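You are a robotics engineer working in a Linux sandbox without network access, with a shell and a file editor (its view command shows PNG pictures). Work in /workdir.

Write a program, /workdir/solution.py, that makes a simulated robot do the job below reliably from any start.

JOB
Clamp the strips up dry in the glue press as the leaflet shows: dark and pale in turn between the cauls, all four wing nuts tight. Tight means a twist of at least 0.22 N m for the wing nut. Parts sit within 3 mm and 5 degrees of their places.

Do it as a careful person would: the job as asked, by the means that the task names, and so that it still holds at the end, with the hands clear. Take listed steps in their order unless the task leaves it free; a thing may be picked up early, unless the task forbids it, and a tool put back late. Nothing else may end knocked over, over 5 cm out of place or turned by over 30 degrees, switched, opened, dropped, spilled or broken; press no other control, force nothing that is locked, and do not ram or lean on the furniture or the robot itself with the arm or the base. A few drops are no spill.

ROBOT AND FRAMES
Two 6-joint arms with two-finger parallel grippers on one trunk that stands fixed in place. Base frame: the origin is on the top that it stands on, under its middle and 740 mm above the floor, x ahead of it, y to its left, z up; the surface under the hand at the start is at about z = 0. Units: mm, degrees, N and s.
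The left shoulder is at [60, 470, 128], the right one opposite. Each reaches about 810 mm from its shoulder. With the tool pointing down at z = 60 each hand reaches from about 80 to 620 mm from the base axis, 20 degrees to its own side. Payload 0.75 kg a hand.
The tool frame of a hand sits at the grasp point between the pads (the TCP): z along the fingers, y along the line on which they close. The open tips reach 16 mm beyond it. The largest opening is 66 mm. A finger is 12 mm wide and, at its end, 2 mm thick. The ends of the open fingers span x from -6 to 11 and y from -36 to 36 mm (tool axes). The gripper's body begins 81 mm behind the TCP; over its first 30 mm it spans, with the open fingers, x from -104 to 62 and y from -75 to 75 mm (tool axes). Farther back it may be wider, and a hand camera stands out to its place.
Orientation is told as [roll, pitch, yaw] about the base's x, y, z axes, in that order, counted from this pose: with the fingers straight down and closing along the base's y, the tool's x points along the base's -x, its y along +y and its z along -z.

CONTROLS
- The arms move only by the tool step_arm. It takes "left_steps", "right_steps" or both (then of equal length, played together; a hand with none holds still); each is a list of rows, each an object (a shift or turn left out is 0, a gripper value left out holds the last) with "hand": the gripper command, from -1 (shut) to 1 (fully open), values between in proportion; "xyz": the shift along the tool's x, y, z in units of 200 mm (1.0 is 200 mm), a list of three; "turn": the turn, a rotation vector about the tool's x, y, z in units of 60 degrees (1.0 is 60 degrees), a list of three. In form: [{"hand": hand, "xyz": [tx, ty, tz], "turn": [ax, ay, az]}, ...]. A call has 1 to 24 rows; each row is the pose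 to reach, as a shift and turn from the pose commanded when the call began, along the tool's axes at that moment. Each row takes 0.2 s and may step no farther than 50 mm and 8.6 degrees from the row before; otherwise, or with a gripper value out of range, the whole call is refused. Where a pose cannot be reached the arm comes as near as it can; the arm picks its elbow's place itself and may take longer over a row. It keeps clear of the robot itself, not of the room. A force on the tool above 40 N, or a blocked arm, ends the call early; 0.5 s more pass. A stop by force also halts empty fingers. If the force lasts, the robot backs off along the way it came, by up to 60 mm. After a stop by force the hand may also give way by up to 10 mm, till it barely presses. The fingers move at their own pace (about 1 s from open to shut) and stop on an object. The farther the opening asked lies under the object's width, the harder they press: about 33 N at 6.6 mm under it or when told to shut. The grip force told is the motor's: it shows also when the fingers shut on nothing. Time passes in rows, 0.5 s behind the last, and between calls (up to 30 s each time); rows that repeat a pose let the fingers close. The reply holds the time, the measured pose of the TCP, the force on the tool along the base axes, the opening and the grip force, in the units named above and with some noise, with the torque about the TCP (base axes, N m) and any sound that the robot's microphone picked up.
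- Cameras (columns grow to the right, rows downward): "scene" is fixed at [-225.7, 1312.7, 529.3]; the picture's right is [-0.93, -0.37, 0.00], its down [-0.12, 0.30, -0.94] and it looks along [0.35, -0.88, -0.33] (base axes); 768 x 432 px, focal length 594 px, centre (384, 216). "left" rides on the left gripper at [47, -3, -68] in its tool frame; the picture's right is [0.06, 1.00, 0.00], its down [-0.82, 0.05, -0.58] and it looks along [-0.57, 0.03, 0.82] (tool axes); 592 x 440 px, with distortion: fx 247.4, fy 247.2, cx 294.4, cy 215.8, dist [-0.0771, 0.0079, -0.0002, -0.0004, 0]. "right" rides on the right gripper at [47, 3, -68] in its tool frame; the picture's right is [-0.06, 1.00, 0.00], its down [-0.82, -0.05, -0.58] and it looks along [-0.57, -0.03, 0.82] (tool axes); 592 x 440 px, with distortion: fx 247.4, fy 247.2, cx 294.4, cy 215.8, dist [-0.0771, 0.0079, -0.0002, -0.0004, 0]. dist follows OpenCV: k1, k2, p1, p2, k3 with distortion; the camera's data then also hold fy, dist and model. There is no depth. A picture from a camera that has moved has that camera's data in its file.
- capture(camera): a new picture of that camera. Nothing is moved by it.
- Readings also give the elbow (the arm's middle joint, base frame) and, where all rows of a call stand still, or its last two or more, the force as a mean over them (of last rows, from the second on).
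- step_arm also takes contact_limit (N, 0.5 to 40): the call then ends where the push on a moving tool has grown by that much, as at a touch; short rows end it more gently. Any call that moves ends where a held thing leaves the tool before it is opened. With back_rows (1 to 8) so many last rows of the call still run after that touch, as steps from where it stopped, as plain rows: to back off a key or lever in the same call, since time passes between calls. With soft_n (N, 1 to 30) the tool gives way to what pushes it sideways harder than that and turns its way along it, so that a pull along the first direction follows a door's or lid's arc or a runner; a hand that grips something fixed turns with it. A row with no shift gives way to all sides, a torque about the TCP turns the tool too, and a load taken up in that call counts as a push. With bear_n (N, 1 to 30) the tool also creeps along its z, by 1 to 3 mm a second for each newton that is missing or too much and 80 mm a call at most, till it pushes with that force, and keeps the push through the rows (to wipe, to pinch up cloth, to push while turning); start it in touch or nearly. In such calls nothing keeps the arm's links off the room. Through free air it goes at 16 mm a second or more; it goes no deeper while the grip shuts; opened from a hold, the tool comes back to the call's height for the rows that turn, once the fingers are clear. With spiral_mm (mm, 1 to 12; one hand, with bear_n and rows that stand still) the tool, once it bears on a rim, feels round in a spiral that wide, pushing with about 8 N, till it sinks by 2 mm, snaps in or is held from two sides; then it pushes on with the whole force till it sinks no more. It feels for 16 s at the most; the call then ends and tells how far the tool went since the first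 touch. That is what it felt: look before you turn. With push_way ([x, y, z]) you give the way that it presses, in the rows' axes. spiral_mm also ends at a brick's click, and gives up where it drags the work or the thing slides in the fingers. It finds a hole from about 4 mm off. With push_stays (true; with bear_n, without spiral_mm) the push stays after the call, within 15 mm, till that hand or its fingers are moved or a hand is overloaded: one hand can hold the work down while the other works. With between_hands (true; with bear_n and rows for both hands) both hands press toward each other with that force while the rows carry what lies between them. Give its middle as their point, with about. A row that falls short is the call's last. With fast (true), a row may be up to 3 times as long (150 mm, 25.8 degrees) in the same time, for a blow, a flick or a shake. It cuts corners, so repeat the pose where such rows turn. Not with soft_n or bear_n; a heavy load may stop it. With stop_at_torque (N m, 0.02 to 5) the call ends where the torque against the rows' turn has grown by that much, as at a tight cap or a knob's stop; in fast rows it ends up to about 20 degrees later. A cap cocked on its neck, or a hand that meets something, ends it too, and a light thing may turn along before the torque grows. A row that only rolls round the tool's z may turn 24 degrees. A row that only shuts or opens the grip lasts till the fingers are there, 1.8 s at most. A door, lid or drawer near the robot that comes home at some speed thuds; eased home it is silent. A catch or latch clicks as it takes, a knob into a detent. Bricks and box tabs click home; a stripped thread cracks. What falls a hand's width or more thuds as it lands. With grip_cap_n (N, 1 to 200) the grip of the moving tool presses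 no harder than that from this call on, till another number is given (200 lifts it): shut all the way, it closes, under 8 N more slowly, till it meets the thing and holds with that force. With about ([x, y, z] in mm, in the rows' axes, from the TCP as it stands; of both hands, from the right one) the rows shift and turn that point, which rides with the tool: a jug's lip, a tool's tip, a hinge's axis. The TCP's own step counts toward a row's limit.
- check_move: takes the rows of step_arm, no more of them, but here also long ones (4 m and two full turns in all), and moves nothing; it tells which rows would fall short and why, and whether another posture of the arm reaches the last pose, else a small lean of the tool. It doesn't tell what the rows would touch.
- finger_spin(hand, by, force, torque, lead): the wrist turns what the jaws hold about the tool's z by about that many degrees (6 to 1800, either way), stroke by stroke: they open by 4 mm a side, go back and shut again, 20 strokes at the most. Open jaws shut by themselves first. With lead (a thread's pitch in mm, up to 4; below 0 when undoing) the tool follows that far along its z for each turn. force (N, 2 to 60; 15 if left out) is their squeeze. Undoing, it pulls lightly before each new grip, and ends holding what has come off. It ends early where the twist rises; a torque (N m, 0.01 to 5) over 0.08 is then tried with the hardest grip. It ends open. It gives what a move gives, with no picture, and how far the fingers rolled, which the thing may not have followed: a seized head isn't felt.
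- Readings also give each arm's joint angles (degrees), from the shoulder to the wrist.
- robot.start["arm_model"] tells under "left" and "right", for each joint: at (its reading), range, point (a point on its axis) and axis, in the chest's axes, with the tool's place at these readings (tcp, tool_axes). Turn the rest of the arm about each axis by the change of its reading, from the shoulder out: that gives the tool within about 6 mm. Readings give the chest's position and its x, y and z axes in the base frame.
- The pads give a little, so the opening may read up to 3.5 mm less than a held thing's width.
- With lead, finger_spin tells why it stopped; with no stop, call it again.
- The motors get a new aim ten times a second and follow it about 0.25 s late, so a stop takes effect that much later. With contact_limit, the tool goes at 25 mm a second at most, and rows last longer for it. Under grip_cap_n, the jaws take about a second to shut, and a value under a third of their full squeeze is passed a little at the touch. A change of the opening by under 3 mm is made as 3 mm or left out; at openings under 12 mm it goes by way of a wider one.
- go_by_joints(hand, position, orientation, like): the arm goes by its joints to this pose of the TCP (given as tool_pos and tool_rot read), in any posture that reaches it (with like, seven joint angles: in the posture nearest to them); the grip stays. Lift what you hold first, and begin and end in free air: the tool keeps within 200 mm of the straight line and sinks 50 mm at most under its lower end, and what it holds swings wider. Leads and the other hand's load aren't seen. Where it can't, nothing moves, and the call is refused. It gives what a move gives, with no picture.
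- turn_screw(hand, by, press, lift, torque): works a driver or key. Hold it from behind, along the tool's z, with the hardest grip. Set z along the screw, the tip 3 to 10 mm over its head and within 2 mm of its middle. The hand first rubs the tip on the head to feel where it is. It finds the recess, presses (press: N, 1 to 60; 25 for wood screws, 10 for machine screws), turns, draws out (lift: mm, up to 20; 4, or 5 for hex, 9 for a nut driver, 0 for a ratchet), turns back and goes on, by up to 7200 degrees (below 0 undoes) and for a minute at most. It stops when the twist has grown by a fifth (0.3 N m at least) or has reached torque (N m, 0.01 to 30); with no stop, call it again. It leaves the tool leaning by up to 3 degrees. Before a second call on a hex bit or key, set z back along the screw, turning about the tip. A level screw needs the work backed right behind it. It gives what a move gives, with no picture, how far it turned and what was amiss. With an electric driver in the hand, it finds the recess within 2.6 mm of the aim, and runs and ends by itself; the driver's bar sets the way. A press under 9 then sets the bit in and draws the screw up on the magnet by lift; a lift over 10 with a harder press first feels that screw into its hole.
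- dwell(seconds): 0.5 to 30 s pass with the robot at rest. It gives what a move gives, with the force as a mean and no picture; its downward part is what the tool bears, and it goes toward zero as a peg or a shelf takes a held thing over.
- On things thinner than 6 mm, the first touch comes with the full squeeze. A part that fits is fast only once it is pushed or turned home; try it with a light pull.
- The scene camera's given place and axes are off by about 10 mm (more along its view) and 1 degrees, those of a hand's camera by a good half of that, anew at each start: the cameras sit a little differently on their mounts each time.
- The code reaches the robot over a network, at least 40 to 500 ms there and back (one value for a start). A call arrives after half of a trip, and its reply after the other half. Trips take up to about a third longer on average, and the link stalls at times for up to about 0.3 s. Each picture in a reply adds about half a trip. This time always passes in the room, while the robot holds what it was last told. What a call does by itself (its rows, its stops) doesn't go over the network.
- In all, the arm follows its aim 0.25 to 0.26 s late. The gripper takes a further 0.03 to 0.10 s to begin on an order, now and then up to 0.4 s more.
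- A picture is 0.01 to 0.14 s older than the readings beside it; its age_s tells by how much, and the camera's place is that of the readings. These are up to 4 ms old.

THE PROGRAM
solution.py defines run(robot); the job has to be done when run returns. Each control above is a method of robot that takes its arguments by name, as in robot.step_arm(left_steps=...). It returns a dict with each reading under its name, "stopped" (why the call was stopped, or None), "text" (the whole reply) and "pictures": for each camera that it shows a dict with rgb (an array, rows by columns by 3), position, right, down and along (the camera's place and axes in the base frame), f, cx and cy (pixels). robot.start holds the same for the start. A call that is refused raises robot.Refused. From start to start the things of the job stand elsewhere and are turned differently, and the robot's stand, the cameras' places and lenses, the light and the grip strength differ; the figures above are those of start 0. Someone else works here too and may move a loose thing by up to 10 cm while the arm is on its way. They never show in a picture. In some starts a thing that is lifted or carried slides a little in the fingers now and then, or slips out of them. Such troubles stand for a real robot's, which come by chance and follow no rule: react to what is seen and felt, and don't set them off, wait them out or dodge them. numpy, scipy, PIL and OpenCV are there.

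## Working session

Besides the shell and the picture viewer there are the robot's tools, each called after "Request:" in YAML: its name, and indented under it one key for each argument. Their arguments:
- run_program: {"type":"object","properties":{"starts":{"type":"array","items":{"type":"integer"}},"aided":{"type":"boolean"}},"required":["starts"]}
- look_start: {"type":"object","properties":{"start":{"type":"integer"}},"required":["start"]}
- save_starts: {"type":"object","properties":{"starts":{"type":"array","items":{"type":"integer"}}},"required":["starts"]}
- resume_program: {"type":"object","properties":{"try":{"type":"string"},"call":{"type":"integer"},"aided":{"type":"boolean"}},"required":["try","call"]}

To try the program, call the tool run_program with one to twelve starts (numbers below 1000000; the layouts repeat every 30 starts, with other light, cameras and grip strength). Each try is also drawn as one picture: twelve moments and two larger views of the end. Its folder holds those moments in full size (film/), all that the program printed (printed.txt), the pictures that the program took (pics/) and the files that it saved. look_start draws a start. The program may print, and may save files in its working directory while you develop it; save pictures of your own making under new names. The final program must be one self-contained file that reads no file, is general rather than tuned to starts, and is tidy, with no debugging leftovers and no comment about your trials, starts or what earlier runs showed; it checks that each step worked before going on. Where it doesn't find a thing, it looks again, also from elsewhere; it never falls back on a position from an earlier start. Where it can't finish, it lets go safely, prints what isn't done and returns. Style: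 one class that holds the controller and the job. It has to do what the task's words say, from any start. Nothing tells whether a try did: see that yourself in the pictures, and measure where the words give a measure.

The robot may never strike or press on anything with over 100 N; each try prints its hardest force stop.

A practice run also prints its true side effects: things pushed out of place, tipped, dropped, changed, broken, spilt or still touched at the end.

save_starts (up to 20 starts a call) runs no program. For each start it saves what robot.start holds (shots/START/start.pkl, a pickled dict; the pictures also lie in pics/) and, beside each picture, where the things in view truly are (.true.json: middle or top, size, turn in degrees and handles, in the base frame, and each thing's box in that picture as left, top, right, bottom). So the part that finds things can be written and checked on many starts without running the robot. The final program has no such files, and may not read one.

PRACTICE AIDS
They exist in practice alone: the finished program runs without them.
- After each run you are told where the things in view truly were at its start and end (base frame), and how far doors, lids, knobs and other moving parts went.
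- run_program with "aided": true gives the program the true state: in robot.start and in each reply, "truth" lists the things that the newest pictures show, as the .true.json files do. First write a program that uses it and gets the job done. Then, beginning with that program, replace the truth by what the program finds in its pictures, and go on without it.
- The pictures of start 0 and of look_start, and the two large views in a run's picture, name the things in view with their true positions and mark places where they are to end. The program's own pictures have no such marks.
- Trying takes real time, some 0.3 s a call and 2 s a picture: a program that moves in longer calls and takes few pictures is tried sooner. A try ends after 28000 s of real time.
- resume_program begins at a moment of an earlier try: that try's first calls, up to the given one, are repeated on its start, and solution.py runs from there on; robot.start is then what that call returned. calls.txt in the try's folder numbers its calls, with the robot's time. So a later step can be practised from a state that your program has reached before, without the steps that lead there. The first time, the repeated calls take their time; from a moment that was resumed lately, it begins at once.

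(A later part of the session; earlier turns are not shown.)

```bash
cd /workdir; cat src/p9_job*
```

```text
    # --------------------------------------------------------------- steps

    def at_seat(self, name, seat):
        """The placed thing of this name that is at a seat, or None."""
        for thing in self.named(name):
            offset = np.abs(thing.pose[:3, 3] - (self.press.pose @ seat)[:3, 3])
            if thing.placed and (offset < (15, 15, 15 if name not in LAYERS else 9)).all():
                return thing
        return None

    def bring(self, name, seat, spins, grips, depth, spare=0.0, entries=None, enough=3.3):
        """Fetch a thing and start it on its way down to a seat on the press, which lies depth below the entry."""
        goals = [make_goal(self.press.pose @ seat @ spin, depth + 22, spare) for spin in spins]
        plan = self.fetch(name, goals[0].pose[:3, 3], lambda thing: grips(thing, goals))
        seat = inverse(self.press.pose) @ plan.goal.pose
        entries = entries or (lambda plan: [shifted(self.press.pose @ seat, depth * UP)])
        shift = self.thread(plan.thing, lambda: entries(plan), enough)
        return plan, shifted(self.press.pose @ seat, shift)

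    def leave(self, plan, pose, height, rise=25):
        """Lower a threaded thing to a height over its seat, and let it go."""
        self.lower(plan.thing, shifted(pose, height * UP), 8)
        self.let_go(plan, pose, rise)
        plan.thing.placed = True

    def check_seat(self, view, thing, spread):
        """See that a thing is where it was left; otherwise it counts as lost."""
        self.assume(thing, thing.pose, spread, thing.pivot)
        if not self.measure(view, thing):
            thing.lost = True
            raise Trouble(f"the {thing.name} is not seen in its place")

    def inspect(self):
        """Look down on the press, and see how the top plank lies and how the pins stand in it."""
        centre = apply(self.press.pose, (0, 0, 100))
        arm = next((arm for arm in self.arms if self.held(arm)), self.nearest_arm(centre))
        view = self.peek(arm, centre, 170, slant=10, facing=0)
        planks = [thing for thing in self.things if thing.placed and thing.name in LAYERS]
        top = max(planks, key=lambda plank: plank.pose[2, 3], default=None)
        guided = top and self.measure(view, top) and top.pose[2, 3] > PRESS_TOP + 20
        for pin in self.named("guide pin"):
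            if pin.placed:
                foot = min(apply(self.press.pose, [(*hole, PIN_TOP - 91) for hole in PIN_HOLES]),
                           key=lambda foot: size(foot - pin.pose[:3, 3]))
                way, play = pin.pose[:3, 2], 1.5
                if guided:
                    way = min(apply(top.pose, top.shape.keys * (1, 1, 0)) - foot, key=size)
                    play = min(play, 0.5 / size(way) / RAD)
                pose = frame(foot, np.cross(UP, unit(way)) / RAD) @ frame((0, 0, 40))
                self.assume(pin, pose, (0.3, 0.3, 0.15, play, play, 0), (0, 0, -40))
                self.measure(view, pin)
        return view

    def set_pin(self, hole):
        seat = frame((*hole, PIN_TOP - 51))
        if not self.at_seat("guide pin", seat):
            spins = [turned(x=end) @ turned(z=spin) for end in (0, 180) for spin in range(0, 360, 15)]
            plan, pose = self.bring("guide pin", seat, spins, lambda pin, goals: (pin_grips(), goals), HOLE_DEPTH,
                                    enough=7)
            self.leave(plan, pose, -2, 35)
        pin = self.at_seat("guide pin", seat)
        self.check_seat(self.inspect(), pin, (0.4, 0.4, 1, 1.5, 1.5, 0))

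    def pin_entries(self, plan):
        """A plank's poses as it meets the pins: both at once, or one after the other if they splay."""
        keys = plan.thing.shape.keys
        tops = sorted((np.r_[apply(pin.pose, (0, 0, 51))[:2], PIN_TOP] for pin in self.named("guide pin")),
                      key=lambda top: -top @ plan.goal.pose[:3, 0])
        level = turned(z=heading(tops[0] - tops[1]))
        if abs(size(tops[0] - tops[1]) - size(keys[0] - keys[1])) < 1.5 or PIN_TOP - plan.goal.pose[2, 3] < 20:
            return [shifted(level, np.mean(tops - apply(level, keys), 0))]
        slanted = [level @ turned(y=slant) for slant in (3.5, 2.5)]
        return [shifted(pose, top - apply(pose, key)) for pose, top, key in zip(slanted, tops, keys)]

    def stack(self, name, level):
        """Lay a plank over the pins; the top one steers them and all under it, so it is laid again if it is off."""
        shape = PLANKS[name][0]
        seat = frame((0, 0, level + shape.thickness / 2), (0, 0, 90))
        for tolerance in (2.2, 2.6, math.inf):
            if not self.at_seat(name, seat):
                plan, pose = self.bring(name, seat, (turned(), turned(z=180)),
                                        lambda plank, goals: (plank_grips(shape), goals),
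                                        PIN_TOP - level, min(32, PIN_TOP - level - 8), self.pin_entries)
                self.leave(plan, pose, plan.fall - 1)
            plank = self.at_seat(name, seat)
            self.check_seat(self.inspect(), plank, (1, 1, 2, 1, 1, 0.5))
            self.rest(plank, frame((*plank.pose[:2, 3], seat[2, 3]), (0, 0, heading(plank.pose[:, 0]))), 1, 0.5)
            if level + shape.thickness < STACK_TOP or size((plank.pose - self.press.pose)[:2, 3]) < tolerance:
                return
            plank.placed = False

    def lay_batten(self, y):
        seat = frame((0, y, STACK_TOP + BATTEN.thickness / 2))
        if not self.at_seat("cross batten", seat):
            plan, pose = self.bring("cross batten", seat, (turned(), turned(z=180)),
                                    lambda batten, goals: (plank_grips(BATTEN), goals), STUD_TOP - STACK_TOP, 12)
            self.leave(plan, pose, plan.fall - 1)
        batten = self.at_seat("cross batten", seat)
        arm = self.nearest_arm(batten.pose[:3, 3])
        self.check_seat(self.peek(arm, batten.pose[:3, 3], 150, facing=-90 * arm.side), batten, (1, 1, 2, 1, 1, 1))
        self.rest(batten, self.press.pose @ seat, 1, 1)

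    def set_washer(self, stud):
        seat = frame((*stud, (BATTEN_TOP + WASHER_TOP) / 2))
        if not self.at_seat("washer", seat):
            plan, pose = self.bring("washer", seat, yawed(180, 15), lambda washer, goals: (washer_grips(), goals),
                                    STUD_TOP - BATTEN_TOP)
            self.leave(plan, pose, 2)
            self.check_seat(self.look(plan.arm), plan.thing, (0.5, 0.5, 2, 1, 1, 0))
        self.rest(self.at_seat("washer", seat), self.press.pose @ seat, 0.5)

    def nut_ways(self, nut, goals):
        """A nut that stands goes to its stud; one that lies is first stood up, or else taken to the bare table."""
        tipped = math.acos(min(1.0, nut.pose[2, 2])) / RAD
        if tipped < 45:
            return nut_grips(), goals
        lying = turned(z=-heading(nut.pose[:, 2])) @ shifted(nut.pose, -nut.pose[:3, 3])
        goals = self.table_goals(NUT, [(turned(y=short - tipped) @ lying, range(0, 360, 20), cost)
                                       for short, cost in ((0, 0), (12, 1), (24, 2), (ASLANT, 4), (80, 30))])
        # Past the ends of the rack the hand can lean far enough to set down a nut that it holds by the hub.
        for x, side in itertools.product((-28, 22), (1, -1)):
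            spot = self.rack.pose @ frame((x, side * 133, RACK_TOP), (0, 0, -90 * side))
            if all(size(other.pose[:3, 3] - spot[:3, 3]) > 55 for other in self.named("wing nut") if other is not nut):
                goals += [make_goal(spot @ pose, 35, 0, 2 * math.cos(spin * RAD) ** 2, False)
                          for spin in range(0, 360, 15)
                          for pose in resting(NUT, turned(y=ASLANT) @ turned(z=spin), range(-60, 61, 15))]
        return lying_grips(inverse(lying)), goals

    def set_nut(self, stud):
        """Put a nut on a stud and run it down to just over its washer."""
        seat = frame((*stud, STUD_TOP - 4.5))
        if not self.at_seat("wing nut", seat):
            plan, pose = self.bring("wing nut", seat, yawed(180, 15), self.nut_ways, 4.5, enough=2.6)
            self.leave(plan, pose, -1)
        nut = self.at_seat("wing nut", seat)
        nut.stud, nut.drags = stud, []
        nut.arm = min(self.arms, key=lambda arm: self.solve(arm, hand_pose(nut.pose[:3, 3]))[1])
        self.assume(nut, nut.pose, (0.5, 0.5, 1.5, 2, 2, 5))
        for _ in range(20):
            self.reach_nut(nut)
            to_go = (nut.pose[2, 3] - WASHER_TOP - 0.7) / PITCH * 360
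            if to_go < 60 and nut.drags:
                return self.rise(nut.arm, 35)
            self.spin(nut, np.clip(to_go, 30, 180))
        raise Trouble("the wing nut does not run down")

    def reach_nut(self, nut, behind=0):
        """Set the open fingers round a nut on its stud, so far behind its wing tips, with the wrist wound back."""
        def grip():
            centre = np.r_[nut.pose[:2, 3], nut.pose[2, 3] + 19]
            poses = [hand_pose(centre, heading(nut.pose[:, 0]) + behind + facing) for facing in (90, 270)]
            return min(poses, key=lambda pose: abs(joint_angles(arm.side, inverse(arm.base.pose) @ pose)[0][5]
                                                   - arm.offset[5] - arm.side * 70))

        arm = nut.arm
        if size(self.tool(arm)[:3, 3] - grip()[:3, 3]) < 4:
            self.roll(arm, arm.side * (arm.q[5] - self.joints_for(arm, grip())[5]), 22)
        else:
            self.travel(arm, grip(), WING_SPAN + 12)
        view = self.look(arm)
        self.measure(view, self.at_seat("washer", frame((*nut.stud, WASHER_TOP))))
        if self.trial(view, nut).match < SURE:
            # The fingers may have come off the wings in the last stroke.
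            upright = self.press.pose @ frame((*nut.stud, min(nut.pose[2, 3], STUD_TOP - 4.5)))
            poses = [nut.pose] + [upright @ spin for spin in yawed(90, 15)]
            nut.pose = max((self.confirm([view], nut, pose, (0.5, 0.5, 1, 1, 1, 6)) for pose in poses),
                           key=lambda fit: fit.match).pose
        if not self.measure(view, nut, SEEN, [(0.5, 0.5, 2, 3, 3, 20)]):
            nut.lost = True
            raise Trouble("the wing nut is not seen on its stud")
        self.settle(arm, grip(), 1.3, [np.zeros(3), (0, 15, 0)])

    def take_hold(self, nut, width):
        """Shut the fingers on a nut; return how far the wrist can turn it, which is 0 after a miss."""
        self.set_fingers(nut.arm, 0)
        return nut.arm.side * nut.arm.q[5] + 162 if -5 < nut.arm.width - width < 3 else 0

    def end_stroke(self, nut, went):
        self.set_fingers(nut.arm, WING_SPAN + 12)
        nut.pose = shifted(nut.pose @ turned(z=-went), -went / 360 * PITCH * UP)
        self.doubt(nut, (0.15, 0.15, 0.3, 0.7, 0.7, 6))

    def roll(self, arm, angle, pace, **options):
        """Turn the wrist clockwise, by pace a row; return the twist against that, infinite after a stop."""
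        arm.way[5] = -arm.side * np.sign(angle)
        angles = [*np.linspace(0, angle, int(abs(angle) / pace) + 2)[1:], angle]
        stopped = self.send(arm, [arm.command - arm.side * each * np.eye(6)[5] for each in angles], **options)
        return math.inf if stopped else arm.reply[arm.name + "_ft_torque"][2]

    def spin(self, nut, angle):
        """A quick stroke by the wing tips; tell whether the nut ran freely, with only the wrist's drag felt."""
        arm, angle, twist = nut.arm, min(angle, self.take_hold(nut, WING_SPAN)), math.inf
        start = arm.q[5]
        if angle > 0:
            twist = self.roll(arm, angle, 20 if nut.pose[2, 3] > WASHER_TOP + 0.5 else 7.9, stop_at_torque=0.22)
        self.end_stroke(nut, arm.side * (start - arm.q[5]))
        free = twist < np.median(nut.drags or [0.3]) + 0.25
        nut.drags += [twist] * bool(free)
        return free

    def creep(self, nut):
        """A slow stroke by the hub, where the fingers wedge against the wings; tell whether the nut was tight."""
        self.reach_nut(nut, 70)
        most, drag, twist, went = min(130, self.take_hold(nut, HUB)), np.median(nut.drags), 0.0, 0.0
        while went < most and twist < TIGHT:
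            step = np.clip((TIGHT + 0.02 - twist) / TWIST_PER_DEGREE, 1.5, 5)
            twist, went = self.roll(nut.arm, step, 9) - drag, went + step
        self.end_stroke(nut, max(0, went - 15))
        return TIGHT <= twist < math.inf and went < 40

    def tighten(self):
        """Draw the nuts down in turn, so that the battens stay level, till a whole round finds all of them tight."""
        nuts = [self.at_seat("wing nut", frame((*stud, WASHER_TOP))) for stud in STUDS]
        for stud, nut in zip(STUDS, nuts):
            if nut is None:
                self.set_nut(stud)
                return self.tighten()
        for loose in (nuts[:2], nuts[2:]):
            for nut in loose * 6:
                if nut in loose:
                    self.reach_nut(nut)
                    loose = loose if self.spin(nut, 180) else [each for each in loose if each is not nut]
        firm = 0
        for nut in nuts * 15:
            firm = firm + 1 if self.creep(nut) else 0
            if firm == len(nuts):
                return None
        raise Trouble("the wing nuts do not get tight")

    def empty_hands(self):
        """Lay aside what the hands still hold, note what they have lost, and raise them."""
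        for arm in self.arms:
            thing = self.held(arm)
            if thing:
                self.send(arm, [arm.command] * 5)
                if arm.width < thing.plan.width - 6:
                    thing.pose, thing.holder, thing.lost = self.where(thing), None, True
            if arm.at_work:
                self.set_fingers(arm, arm.asked if self.held(arm) else min(OPEN, max(arm.asked, arm.width + 8)))
                with contextlib.suppress(NoWay):
                    self.rise(arm, 30)
            if self.held(arm):
                self.lay_aside(thing)

    def recover(self):
        self.empty_hands()
        self.find_lost()

    def persist(self, step, *arguments):
        """Do a step; after a mishap, put things right and do it again."""
        for arm in self.arms:
            arm.tried = []
        for attempt in range(6):
            try:
                if attempt:
                    self.recover()
                return step(*arguments)
            except (Trouble, self.robot.Refused) as trouble:
                if attempt == 5:
                    raise
                print(f"Trying again, as {trouble}.")

    def steps(self):
        """The job in the leaflet's order: words, method and arguments."""
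        yield "finding the parts", self.survey
        for hole in PIN_HOLES:
            yield "guide pins", self.set_pin, hole
        level = PRESS_TOP
        for name in LAYERS:
            yield "stack of cauls and strips", self.stack, name, level
            level += PLANKS[name][0].thickness
        for y in (64, -64):
            yield "cross battens", self.lay_batten, y
        yield "washers", self.find_nuts
        for stud in STUDS:
            yield "washers", self.set_washer, stud
        for stud in STUDS:
            yield "wing nuts", self.set_nut, stud
        yield "tightening", self.tighten

    def work(self):
        steps = list(self.steps())
        try:
            while steps:
                self.persist(*steps[0][1:])
                steps.pop(0)
            print("Done: the strips are clamped up and all four wing nuts are tight.")
        except Exception as trouble:  # Whatever went wrong, the hands have to be emptied and cleared.
            print(f"Not done, as {trouble}: {', '.join(dict.fromkeys(step[0] for step in steps))}.")
            for _ in range(3):
                with contextlib.suppress(Trouble, self.robot.Refused):
                    self.empty_hands()
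                    break
        for arm in self.arms:
            with contextlib.suppress(Trouble, self.robot.Refused):
                self.park(arm)


def run(robot):
    GluePress(robot).work()
```

```bash
cd /workdir; cat src/p6_plan* src/p5_motion*
```

```text
    # ------------------------------------------------------------ planning

    def obstacles(self, arm=None, but=None):
        """Points on everything that an arm has to keep off."""
        bodies = [(self.where(thing), thing.shape) for thing in self.things if thing is not but and not thing.holder]
        bodies += [(frame((60, y, 0)), ARM_FOOT) for y in (470, -470)] + [(np.eye(4), MAST)]
        if self.press and not self.named("leaflet"):
            bodies += [(shifted(self.press.pose, (260, y, 0)), LEAFLET) for y in (60, -60)]
        if arm:
            other = self.other(arm)
            bodies += [(self.tool(other) @ pose, shape) for pose, shape in hand_parts(other.width)]
        return np.vstack([apply(pose, shape.cloud) for pose, shape in bodies])

    def wall_gap(self, points):
        return min(arm.wall - (arm.side * points[:, 1]).max() for arm in self.arms)

    def room(self, cloud, tool, width, load=None):
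        """Clearance of the hand, and of what it holds, from a cloud, the table and the side walls."""
        parts = hand_parts(width) + ([(load.pose, load.shape)] if load else [])
        parts = [(tool @ pose, shape) for pose, shape in parts]
        corners = np.vstack([apply(pose, shape.corners) for pose, shape in parts])
        floor = corners[:, 2].min()
        return min(gap_to(cloud, parts), max(floor, min(3 * floor, 6)), self.wall_gap(corners))

    def within_reach(self, arm, tool):
        """The pose drawn toward the shoulder till the arm reaches it with ease."""
        inward = unit((arm.base.pose[:3, 3] - apply(tool, (0, 0, -HAND_LENGTH))) * (1, 1, 0))
        for distance in range(0, 300, 5):
            if self.solve(arm, shifted(tool, distance * inward))[1] < REACH - 5:
                return shifted(tool, distance * inward)
        return tool

    def route(self, arm, goal, width):
        """Legs that lead to a pose: away from the start, across, and in to the goal."""
        cloud, load, start = self.obstacles(arm), self.held(arm), self.tool(arm)
        ends = [(pose[:3, 3], self.room(cloud, pose, width, load)) for pose in (start, goal)]

        def clear(leg, limits, widening=0.0, least=-math.inf):
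            for tool in (self.tool(arm, leg[k]) for k in self.random.permutation(len(leg))):
                needed = min(20, *(gap - 1.5 + widening * size(tool[:3, 3] - at) for at, gap in limits))
                if self.room(cloud, tool, width, load) < max(needed, least):
                    return False
            return True

        def ways_out(pose):
            yield 0, [self.joints_for(arm, pose)]
            ways = [(UP, 0), (-pose[:3, 2], 5)] + [(unit(turned(z=a)[:3, 0] + 2 * UP), 60) for a in range(0, 360, 90)]
            for (way, extra), distance in itertools.product(ways, (30, 60, 100, 150, 210)):
                try:
                    top = self.within_reach(arm, shifted(pose, distance * way))
                    yield distance + extra, [self.joints_for(arm, pose)] + self.straight(arm, pose, top)
                except NoWay:
                    continue

        if ends[1][1] < 0:
            raise NoWay("the hand has no room")
        outs, ins, checked = list(ways_out(start)), list(ways_out(goal)), {}
        for (_, out), (_, back) in sorted(itertools.product(outs, ins), key=lambda pair: pair[0][0] + pair[1][0]):
            for leg, end in zip((out, back), ends):
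                if id(leg) not in checked:
                    checked[id(leg)] = clear(leg[1:], [end])
            if checked[id(out)] and checked[id(back)]:
                swing = np.abs(back[-1] - out[-1]) @ (9, 8, 7, 3, 4, 2)
                across = list(np.linspace(out[-1], back[-1], int(swing / 18) + 2)[1:])
                if all(self.reserve(arm, q) > 0 for q in across) and clear(across, ends, 0.15, 0.5):
                    return [leg for leg in (out[1:], across, back[-2::-1]) if leg]
        raise NoWay("the arm has no clear way")

    def viewpoint(self, arm, target, distance, facing, slant, clearance=25):
        """The free pose nearest to the one asked from which the camera has target just ahead of the fingers."""
        cloud, options = self.obstacles(), []
        for swing, tip, back in itertools.product(range(-180, 180, 15), range(-10, 41, 10), (1, 1.25, 1.6)):
            tool = hand_pose((0, 0, 0), facing + swing, slant + tip - 12)
            ray = apply(tool @ turned(y=-12), UP)
            tool = shifted(tool, target - back * distance * ray - apply(tool, arm.mount.pose[:3, 3]))
            if slant + tip <= 65:
                cost = (swing / 30) ** 2 + (tip / 12) ** 2 + 8 * (back - 1) + self.strain(arm, tool) / 2
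                options.append((cost, tool))
        for cost, tool in sorted(options, key=lambda option: option[0]):
            if cost < math.inf and self.room(cloud, tool, OPEN, self.held(arm)) >= clearance:
                return cost, tool
        return math.inf, None

    def peek(self, arm, target, distance, swing=0, slant=15, facing=None):
        """Go and look at a point; swing turns the camera from the arm's own direction."""
        target = np.array(target, float)
        if facing is None:
            facing = heading(target - arm.shoulder[:3, 3]) + arm.side * swing
        tool = self.viewpoint(arm, target, distance, facing, slant)[1]
        if tool is None:
            raise NoWay("there is no place to look from")
        self.travel(arm, tool, None if self.held(arm) else OPEN)
        return self.look(arm) if self.rack else self.snap(arm)

    def nearest_arm(self, point):
        return min(self.arms, key=lambda arm: size(point[:2] - arm.shoulder[:2, 3]) - 40 * arm.at_work)

    def level(self, points):
        """Height of the highest bare surface under some points."""
        for fixture, half, top in ((self.press, (62, 125), PRESS_TOP), (self.rack, (50, 160), RACK_TOP)):
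            if (np.abs(apply(inverse(fixture.pose), points)[..., :2]) < half).all(-1).any():
                return top
        return 0.0

    def plan(self, thing, grips, goals, arms=None):
        """The easiest arm, grip and goal for moving a thing, or None."""
        def room_above(tool, opening, heights):
            near, gap = cloud[np.abs(cloud[:, 1] - tool[1, 3]) < 230], math.inf
            for height in heights:
                gap = gap if gap < 1.2 else min(gap, self.room(near, shifted(tool, height * UP), opening))
            return gap

        def hidden(arm, grip, goal):
            pose = shifted(goal.pose, goal.rise / 2 * UP)
            eye = (pose @ grip @ arm.mount.pose)[:3, 3]
            return 1 - visible(eye, apply(pose, thing.shape.keys), [(self.press.pose, PRESS)]).mean()

        cloud, options = self.obstacles(but=thing), []
        for grip in grips:
            tool = thing.pose @ grip.tool
            tips = apply(tool, box((-1.3, 8.5), (-grip.opening / 2, grip.opening / 2), [FINGERTIP]))
            lift = self.level(tips) + 1.6 - tips[:, 2].min()
            if tool[2, 2] > -0.5 or lift > grip.play:
                continue
            tool = shifted(tool, max(lift, 0) * UP)
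            for arm in arms or self.arms:
                pick = Record(arm=arm, grip=inverse(thing.pose) @ tool, width=grip.width, opening=grip.opening,
                              gap=None)
                cost = grip.cost + (self.strain(arm, tool) + self.strain(arm, shifted(tool, HOVER * UP))) / 2
                for goal in goals if cost < math.inf else ():
                    end = goal.pose @ pick.grip
                    if end[2, 2] < -0.5:
                        strain = (self.strain(arm, end) + self.strain(arm, shifted(end, goal.rise * UP))) / 2
                        options.append((cost + strain + goal.cost + 0.3 * self.other(arm).at_work, pick, goal))
        best = None
        for cost, pick, goal in sorted(options, key=lambda option: option[0]):
            if cost >= (best.cost if best else math.inf):
                break
            if pick.gap is None:
                pick.gap = room_above(thing.pose @ pick.grip, pick.opening, (0, 12, 28, HOVER))
            for fall in np.arange(0, goal.spare + 1, 4) if pick.gap > 1.2 else ():
                gap = room_above(goal.pose @ pick.grip, pick.opening, np.linspace(fall, goal.rise, 4))
                total = (cost + fall / 10 + max(0, 5 - pick.gap) + max(0, 6 - gap) / 2
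                         + 8 * hidden(pick.arm, pick.grip, goal))
                if gap > 1.2 and total < (best.cost if best else math.inf):
                    best = Record(**vars(pick), thing=thing, origin=thing.pose, goal=goal, fall=fall, cost=total)
                if gap > 6:
                    break
        return best

    # -------------------------------------------------------------- motion

    def other(self, arm):
        return self.arms[arm is self.arms[0]]

    @staticmethod
    def reserve(arm, q):
        """How far joint readings are from their limits, the elbow from the side wall, or the hand from its own arm."""
        swing, shoulder = (q + arm.offset)[:2] * RAD
        elbow = arm.side * arm.base.pose[1, 3] - UPPER_ARM[2] * math.sin(shoulder) * math.sin(swing) + 66
        reserve = min((q - JOINT_LOW).min(), (JOINT_HIGH - q).min(), (arm.wall - elbow) / 2)
        if q[2] > 125:
            x, y, z = apply(joint_frames(arm.side, q)[-1], HAND_CORNERS).T
            reserve = min(reserve, (np.hypot(x, y) - np.interp(z, (55, 75), (122, 80))).min())
        return reserve

    def solve(self, arm, tool):
        """Joint readings at which the tool truly is at a pose (None if out of reach), and the stretch."""
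        q, stretch = joint_angles(arm.side, inverse(arm.base.pose) @ tool @ inverse(arm.slack.pose))
        q = q - arm.offset
        return q if stretch < REACH and self.reserve(arm, q) > 0 else None, stretch

    def joints_for(self, arm, tool):
        q = self.solve(arm, tool)[0]
        if q is None:
            raise NoWay("a pose is out of reach")
        return q

    def strain(self, arm, tool):
        """How awkward a pose is for an arm, more so if the present step has tried it; infinite without reserve."""
        q, stretch = self.solve(arm, tool)
        if q is None or stretch > REACH - 4 or self.reserve(arm, q) < 5:
            return math.inf
        return ((max(0, stretch - 560) / 22) ** 2 + (max(0, stretch - 582) / 5) ** 2 + (q[3] / 50) ** 2
                + (q[5] / 130) ** 2 + sum(6 * math.exp(-(size(q - tried) / 12) ** 2) for tried in arm.tried))

    def send(self, arm, commands, width=None, **options):
        """Play commanded joint angles, one set to a row; tell whether that was cut short."""
        for first in range(0, len(commands), 24):
            start, rows = inverse(joint_frames(arm.side, arm.command)[-1]), []
            for q in commands[first:first + 24]:
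                step = start @ joint_frames(arm.side, q)[-1]
                turn = turn_between(np.eye(4), step)
                rows.append({"xyz": (step[:3, 3] / 200).tolist(), "turn": (turn / 60).tolist()})
            if width is not None:
                arm.asked, rows[0]["hand"] = width, 2 * min(width, OPEN) / OPEN - 1
            reply = self.robot.step_arm(**{arm.name + "_steps": rows}, **options)
            arm.command, arm.width, arm.reply = q, reply[arm.name + "_width"], reply
            self.note_joints(arm, self.read_joints(arm, self.read_tool(reply, arm.name)))
            if reply["stopped"] or "out of reach" in reply["text"]:
                # The robot has set its command anew; the next move in free air shows where to.
                arm.command, arm.trim, arm.adrift = arm.q, np.zeros((2, 6)), True
                return True
        return False

    @staticmethod
    def lead(arm, q):
        """How far the command has to be ahead of the joints, going the way they last went."""
        sag, friction = joint_lag(arm.side, q)
        return arm.way * friction - sag + np.where(arm.way > 0, *arm.trim)

    @staticmethod
    def paced(arm, commands, speed):
        """Rows along a string of commands that start and end gently; speed is in mm a row."""
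        commands = np.array(commands)
        poses = [joint_frames(arm.side, q)[-1] for q in commands]
        effort = np.cumsum([0] + [max(size(b[:3, 3] - a[:3, 3]), 5.4 * size(turn_between(a, b)), 1e-3) / speed
                                  for a, b in zip(poses, poses[1:])])
        for count in itertools.count(2):
            steps = np.minimum(1, np.minimum(np.arange(1, count + 1) / 2, np.arange(count, 0, -1) / 3))
            if steps.sum() >= effort[-1]:
                at = steps.cumsum() / steps.sum() * effort[-1]
                return list(np.array([np.interp(at, effort, joint) for joint in commands.T]).T)

    def follow(self, arm, legs, speed, width=None, free=True):
        """Take the joints through strings of readings; in free air, learn the lead from the result."""
        rows, last = [arm.command], arm.q
        for leg in legs:
            commands = [rows[-1]]
            for q in leg:
                way = np.where(np.abs(q - last) > 0.05, np.sign(q - last), arm.way)
                if (way != arm.way).any():
                    # Joints that turn back take up their friction before any of them moves on.
                    arm.way = way
                    commands.append(last + self.lead(arm, last))
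                commands.append(q + self.lead(arm, q))
                last = q
            rows += self.paced(arm, commands, speed)
        if self.send(arm, rows[1:] + rows[-1:] * 2, width):
            arm.tried.append(arm.q)
            raise Trouble(f"the {arm.name} arm was stopped")
        if free and arm.adrift:
            arm.command, arm.adrift = arm.command + arm.q - last, False
        elif free:
            share = np.where([arm.way > 0, arm.way < 0], 0.5, 0.3)
            arm.trim = np.clip(arm.trim + share * (last - arm.q), -1.5, 1.5)

    def straight(self, arm, start, end, spacing=10.0):
        count = int(max(size(end[:3, 3] - start[:3, 3]), 3 * size(turn_between(start, end))) / spacing) + 1
        return [self.joints_for(arm, blend(start, end, k / count)) for k in range(1, count + 1)]

    def glide(self, arm, tool, speed=15, width=None, free=True):
        """Move in a straight line."""
        self.follow(arm, [self.straight(arm, self.tool(arm), tool)], speed, width, free)

    def settle(self, arm, tool, tolerance, points=(PINCH,), tries=8):
        """Correct the pose till the given points of the hand are where they should be; height counts less."""
        for attempt in range(tries + 1):
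            miss = max(size(each * (1, 1, 0.4)) for each in apply(self.tool(arm), points) - apply(tool, points))
            if miss < tolerance or attempt == tries:
                return miss
            self.follow(arm, [[self.joints_for(arm, tool)]], 15)

    def set_fingers(self, arm, width):
        self.send(arm, [arm.command], width)

    def travel(self, arm, goal, width=None):
        """Go to a pose by a way that is clear of everything known."""
        if self.other(arm).at_work:
            self.park(self.other(arm))
        self.move_clear(arm, goal, width)
        arm.at_work = True

    def move_clear(self, arm, goal, width=None):
        if width is not None and width < arm.width - 3:
            self.set_fingers(arm, width)
        legs = self.route(arm, goal, max(arm.width, width or 0))
        arm.trim *= 0.4
        self.follow(arm, legs, 30 if self.held(arm) else 40, width)

    def park(self, arm):
        self.move_clear(arm, hand_pose((320, arm.side * 460, 280)))
        arm.at_work = False
```

```bash
cd /workdir; cat src/p7_find*; sed -n 152,195p src/p2_shapes*
```

```text
    # ------------------------------------------------------- finding things

    def find_press(self):
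        for (x, y), arm in itertools.product(((250, 0), (330, 80), (180, -80)), self.arms):
            view = self.peek(arm, (x, y + arm.side * 30, 0), 370, slant=20, facing=0)
            for pose in self.scan([view], PRESS, yawed(21, 3), (270, 0), (180, 280), 3, step=4):
                fit = self.confirm([view], stand_in(PRESS), pose, (6, 6, 12, 3, 3, 3))
                if fit.match > SURE and fit.count > 80:
                    self.press = self.new_thing("press", PRESS, frame(fit.pose[:3, 3] * (1, 1, 0),
                                                (0, 0, heading(fit.pose[:, 0]))), flat(20, 4))
                    self.measure(view, self.press)
                    return [view]
        raise Trouble("the press was not found")

    def tour(self, arm):
        """Pictures of the press from all round, of the arm's side of the table, and of the fingers."""
        views, centre = [], apply(self.press.pose, (0, 0, PRESS_TOP))
        for distance, swing, slant in ((330, 50, 15), (290, -50, 15), (300, -125, 5), (290, 0, 40),
                                       (270, 135, 5), (270, 65, 30)):
            for view in self.pictures(arm, [(centre + (0, arm.side * 25, 0), distance, swing, slant)]):
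                self.measure(view, self.press, SURE)
                views.append(view)
        views += self.pictures(arm, [(centre + (170, arm.side * 70, 0), 300, 30, 35)]) + self.sweep(arm, 0)
        self.travel(arm, hand_pose((380, arm.side * 455, 300), tilt=50))
        for width in (18, OPEN):
            self.set_fingers(arm, width)
            views.append(self.snap(arm))
            views[-1].fingers = True
        return views

    def sweep(self, arm, shift):
        """Pictures that cover the arm's side of the table, the first of them looking outward."""
        inner = self.press.pose[1, 3] + arm.side * 220
        rows = np.linspace(arm.side * 430, inner, 2 + (arm.side * inner < 180))
        spots = [(350, arm.side * 560, 90 * arm.side, 25)] + [(330, y, -90 * arm.side, 10) for y in rows]
        spots += [(x, arm.side * 380, 0, 10) for x in (440, 240)]
        return self.pictures(arm, [((x + shift, y + shift, 0), 370, 0, slant, facing + shift)
                                   for x, y, facing, slant in spots])

    def find_wall(self, arm, views):
        """How far out the table is free on an arm's side."""
        foot = Record(edges=line((-200, 0, 0), (200, 0, 0), (0, -arm.side, 0)), planes=[], rounds=(),
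                      centre=np.zeros(3), radius=200.0)
        outermost = max((arm.side * apply(thing.pose, thing.shape.corners)[:, 1]).max() for thing in self.things)
        nearest = max(outermost + 8, 570)
        for pose in self.scan(views, foot, yawed(3, 1), (370, arm.side * (nearest + 130)), (1, 130), 1, 0.4):
            return arm.side * pose[1, 3] - 8
        return nearest + 120

    def calibrate(self, views):
        """Work the arms' errors out anew from stored views, starting from the present estimate."""
        now = [arm.q for arm in self.arms]
        for arm in self.arms:
            self.doubt_arm(arm)
        for thing in self.things:
            self.assume(thing, thing.pose, flat(8, 2))
        for view in views:
            self.note_joints(view.arm, view.q)
            if hasattr(view, "fingers"):
                fingers = Record(shape=finger_outline(view.width), slot=None, holder=view.arm, pose=np.eye(4),
                                 pivot=np.zeros(3))
                view.fingers = self.measure(view, fingers, SURE)
            else:
                for thing in self.things:
                    self.measure(view, thing, SURE)
        for arm, q in zip(self.arms, now):
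            self.note_joints(arm, q)
            self.assume(arm.slack, np.eye(4), SLACK)
        for view in views:
            view.camera = self.tool(view.arm, view.q) @ view.arm.mount.pose

    def identify(self, views, thing, pose, spread, least):
        """The name of what the views show of this shape near a pose (None if nothing), and its fit."""
        fit = self.confirm(views, thing, pose, spread)
        colour = self.colour(fit.views, thing, fit.pose) if fit.match > least and fit.count > 35 else None
        return None if colour is None else part_name(thing.shape, colour), fit

    def make_sure(self, fit, shape):
        """Identify a small part strictly, from closer by if it was only seen from afar."""
        point, views = apply(fit.pose, shape.centre), fit.views
        if fit.match < FAIR + 0.05 or min(size(view.camera[:3, 3] - point) for view in views) > 190:
            views = self.pictures(self.nearest_arm(point), [(point, 160, swing, 20) for swing in (-40, 50)]) or views
        return self.identify(views, stand_in(shape), fit.pose, LOOSE, FAIR)

    def spot(self, views, shape, centre, span, groups, spread, leads=()):
        """Names and poses of the unknown things of a shape in an area, the surest first; groups hold poses to try."""
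        def is_new(pose):
            return all(size((apply(pose, shape.centre) - point) * (1, 1, 1 if small else 2.5)) > 20 for point in taken)

        taken = [apply(thing.pose, thing.shape.centre) for thing in self.things if not (thing.holder or thing.lost)]
        small, poses = shape in SMALL_PARTS, list(leads)
        for rests in groups:
            poses += self.scan(views, shape, rests, centre, span, 14, 0.1, 1.25 if small else 2.5)
        found = [self.identify(views, stand_in(shape), pose, spread, SEEN if small else SURE)
                 for pose in poses if is_new(pose)]
        for name, fit in sorted(found, key=lambda each: -each[1].match):
            if name and is_new(fit.pose):
                name, fit = self.make_sure(fit, shape) if small else (name, fit)
                taken.append(apply(fit.pose, shape.centre))
                if name:
                    yield name, fit.pose

    def named(self, name):
        return [thing for thing in self.things if thing.name == name]

    def survey(self):
        """Calibrate both arms and find the press, the rack and the planks."""
        self.things, self.press, self.rack = [], None, None
        for arm in self.arms:
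            self.park(arm)
        views = self.find_press()
        for arm in self.arms:
            views += self.tour(arm)
        self.calibrate(views)
        table = [view for view in views if not hasattr(view, "fingers")]
        if not all(any(getattr(view, "fingers", None) for view in views if view.arm is arm) for arm in self.arms):
            raise Trouble("the fingers were not seen")
        for shift in (40, -40, None):
            behind = self.press.pose[:2, 3] + (205, 0)
            for pose in () if self.rack else self.scan(table, RACK, yawed(20, 2), behind, (100, 150), 1):
                fit = self.confirm(table, stand_in(RACK), pose, flat(3, 2))
                if fit.match > SEEN:
                    self.rack = self.new_thing("rack", RACK, fit.pose, flat(2, 1))
            for shape in (STRIP, BATTEN):
                for name, pose in self.spot(table, shape, *WHOLE_TABLE, [shape.rests], (2, 2, 1, 0.1, 0.1, 2)):
                    if len(self.named(name)) < PLANKS[name][1]:
                        pose[2, 3] = PLANKS[name][0].thickness / 2
                        self.new_thing(name, PLANKS[name][0], pose, flat(2, 1))
            if self.rack and all(len(self.named(name)) == count for name, (_, count) in PLANKS.items()):
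                break
            if shift is None:
                raise Trouble("not all the parts were found")
            for arm in self.arms:
                more = self.sweep(arm, shift)
                more += self.pictures(arm, [(apply(self.press.pose, (130, shift, 0)), 300, shift, 25)])
                views, table = views + more, table + more
        self.calibrate(views)
        for arm in self.arms:
            arm.wall = self.find_wall(arm, table)
        self.find_leaflet(table)
        self.add_small_parts()

    def find_leaflet(self, views):
        """The leaflet leans behind the rack; unless it is seen, the hands keep well away from there."""
        fit = max((self.confirm(views, stand_in(LEAFLET), self.rack.pose @ frame((80, y, 0)), (10, 30, 1, 0.1, 1, 2.5))
                   for y in (-60, 0, 60)), key=lambda fit: fit.match)
        if fit.match > SURE:
            self.new_thing("leaflet", LEAFLET, fit.pose, GRAIN)

    def add_small_parts(self):
        """Expect the pins and washers at their seats on the rack; each is looked for before it is taken."""
        for shape, seat in [(PIN, (0, y, 54)) for y in (140, -140)] + [(WASHER, (-28, y, 27.7)) for y in RACK_ROW]:
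            self.new_thing(SMALL_PARTS[shape], shape, self.rack.pose @ frame(seat), flat(2, 0))

    def find_nuts(self):
        """Search for the wing nuts, which may stand or lie anywhere on the rack."""
        for y in RACK_ROW[len(self.named("wing nut")):]:
            self.new_thing("wing nut", NUT, self.rack.pose @ frame((22, y, RACK_TOP)), GRAIN).lost = True
        self.find_lost()

    def pictures(self, arm, shots):
        """Views for those of the shots (arguments of peek) that the arm can get to."""
        views = []
        for shot in shots:
            with contextlib.suppress(NoWay):
                views.append(self.peek(arm, *shot))
        return views

    def searches(self, thing):
        """Ever wider sets of views for a lost thing, each with the middle and size of its area and poses to try."""
        point, shape, small = thing.pose[:3, 3].copy(), thing.shape, thing.shape in SMALL_PARTS
        tops = sorted({round(apply(each.pose, each.shape.corners)[:, 2].max()) for each in self.things
                       if each.placed and each.name in PLANKS})
        levels = [0, 11, RACK_TOP, PRESS_TOP] + tops[-3:] + [PIN_TOP, STUD_TOP] * (not small)
        groups = [[shifted(pose, level * UP) for level in levels for pose in poses]
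                  for poses in (shape.rests, shape.props)]
        if small and self.level(point) == RACK_TOP:
            views = [view for arm in self.arms for view in self.pictures(arm, [
                (apply(self.rack.pose, (15, arm.side * y, 27)), 140, swing, 30)
                for y, swing in ((100, -30), (35, 30))])]
            yield views, self.rack.pose[:2, 3], (85, 185), [[shifted(pose, RACK_TOP * UP) for pose in shape.rests]]
            yield views, self.rack.pose[:2, 3], (120, 220), groups
        point[2] = min(point[2], 70 if self.level(point) == PRESS_TOP else 10)
        arm = self.nearest_arm(point)
        views = self.pictures(arm, [(point, 190 if small else 290, swing, 12) for swing in (60, 0, -60)])
        yield views, point, (130, 130), groups
        for arm in self.arms if small else ():
            around = [point + 130 * turned(z=angle)[:3, 0] for angle in range(0, 360, 45)]
            views = views + self.pictures(arm, [(spot * (1, 1, 0), 230, 0, 10) for spot in around
                                                if arm.side * spot[1] > -150 and spot[0] > 80])
        if small:
            yield views, point, (240, 240), groups
        for shift in (30, -30):
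            views = []
            for arm in self.arms:
                views += self.sweep(arm, shift)
                views += self.pictures(arm, [(apply(self.press.pose, (x, 0, 0)), 300, shift, 20) for x in (0, 130)])
            yield views, *WHOLE_TABLE, groups[:1 if small else 2]

    def find_again(self, thing):
        """Search for a thing that is not where it was, and for others of its name that are lost."""
        def missing():
            return [each for each in self.named(thing.name) if each.lost]

        thing.lost = True
        leads = [thing.pose, thing.plan.origin] if thing.plan else [thing.pose]
        for views, *area in self.searches(thing):
            for each in missing() if views else ():
                self.find_in_place(views, each)
            for name, pose in self.spot(views, thing.shape, *area, LOOSE, leads) if views and missing() else ():
                if name == thing.name:
                    found = min(missing(), key=lambda each: size(each.pose[:3, 3] - pose[:3, 3]))
                    found.placed, found.plan = False, None
                    self.rest(found, pose)
                if not missing():
                    break
            if not thing.lost:
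                return
        raise Trouble(f"a {thing.name} is lost")

    def find_in_place(self, views, thing):
        """See whether a lost thing has got to its place on the press after all."""
        if thing.placed or thing.plan and thing.plan.goal.final:
            pose = thing.pose if thing.placed else thing.plan.goal.pose
            least = FAIR if thing.shape in SMALL_PARTS else SEEN
            fits = [self.identify(views, stand_in(thing.shape, True), pose @ spin, (1.5, 1.5, 2, 3, 3, 3), least)
                    for spin in (yawed(90, 10) if thing.shape is NUT else [np.eye(4)])]
            name, fit = max(fits, key=lambda each: each[1].match)
            if name == thing.name:
                thing.placed = True
                self.rest(thing, fit.pose)

    def find_lost(self):
        for thing in self.things:
            if thing.lost:
                self.find_again(thing)

MAST = make_shape([post(0, 0, 60, (0, 60)), np.vstack([post(0, 0, 35, [60]), post(-100, 0, 35, [500])])],
                  spacing=10.0)
ARM_FOOT = make_shape([post(0, 0, 115, (0, 22)), post(0, 0, 75, (22, 170))], spacing=10.0)
PALM = make_shape([box((-41, 26), (-78, 78), (-120, -82)), box((-24, 24), (-52, 52), (-84, -66)),
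                   box((-38, 38), (-38, 38), (-235, -120)), box((-124, -40), (-23, 23), (-148, -94)),
                   box((43, 61), (-11, 11), (-88, -66))], spacing=10.0)
FINGER = finger_shape()
HAND_CORNERS = np.vstack([PALM.corners, box((-1.3, 8.5), (-35, 35), [FINGERTIP])])
STRIP, CAUL = plank_shape(210, 44, 10, 88, 5.5), plank_shape(210, 44, 12, 88, 5.5)
BATTEN = plank_shape(116, 28, 16, 42, 5)
PIN, WASHER, NUT = pin_shape(), washer_shape(), nut_shape()


def finger_outline(width):
    """The edges of both fingers that stand out against a bright wall, in the tool frame."""
    edges = []
    for s in (1, -1):
        for start, end, darker in (((-3.31, 0.41, 10), (-19.68, 5.01, -35), (0, 1, 0)),
                                   ((9.65, 4.1, 10), (14.74, 14.74, -15), (0, -1, -1))):
            ends = (np.array([start, end]) + (0, width / 2, 0)) * (1, s, 1)
            edges.append(line(*ends, unit(darker) * (1, s, 1)))
    return Record(planes=[], edges=np.vstack(edges), rounds=(), centre=np.zeros(3), radius=60.0)


def hand_parts(width):
    """The hand's solids as (pose in the tool frame, shape)."""
    finger = frame((0, width / 2, 0))
    return [(finger, FINGER), (np.diag([1, -1, 1, 1]) @ finger, FINGER), (np.eye(4), PALM)]


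def limbs(rounds, eye):
    """The outlines that upright cones show to an eye."""
    edges = []
    for x, y, low_radius, low, high_radius, high in rounds:
        radius, way = low_radius + (high_radius - low_radius) * (eye[2] - low) / (high - low), eye[:2] - (x, y)
        if abs(radius) < 0.8 * size(way):
            for s in (1, -1):
                out = turned(z=heading(way) + s * math.acos(radius / size(way)) / RAD)[:3, 0]
                edges.append(line((x, y, low) + low_radius * out, (x, y, high) + high_radius * out))
        elif low_radius != high_radius:
            radius, z = max((low_radius, low), (high_radius, high))
            edges.append(ring((x, y, z), radius))
    return edges
```

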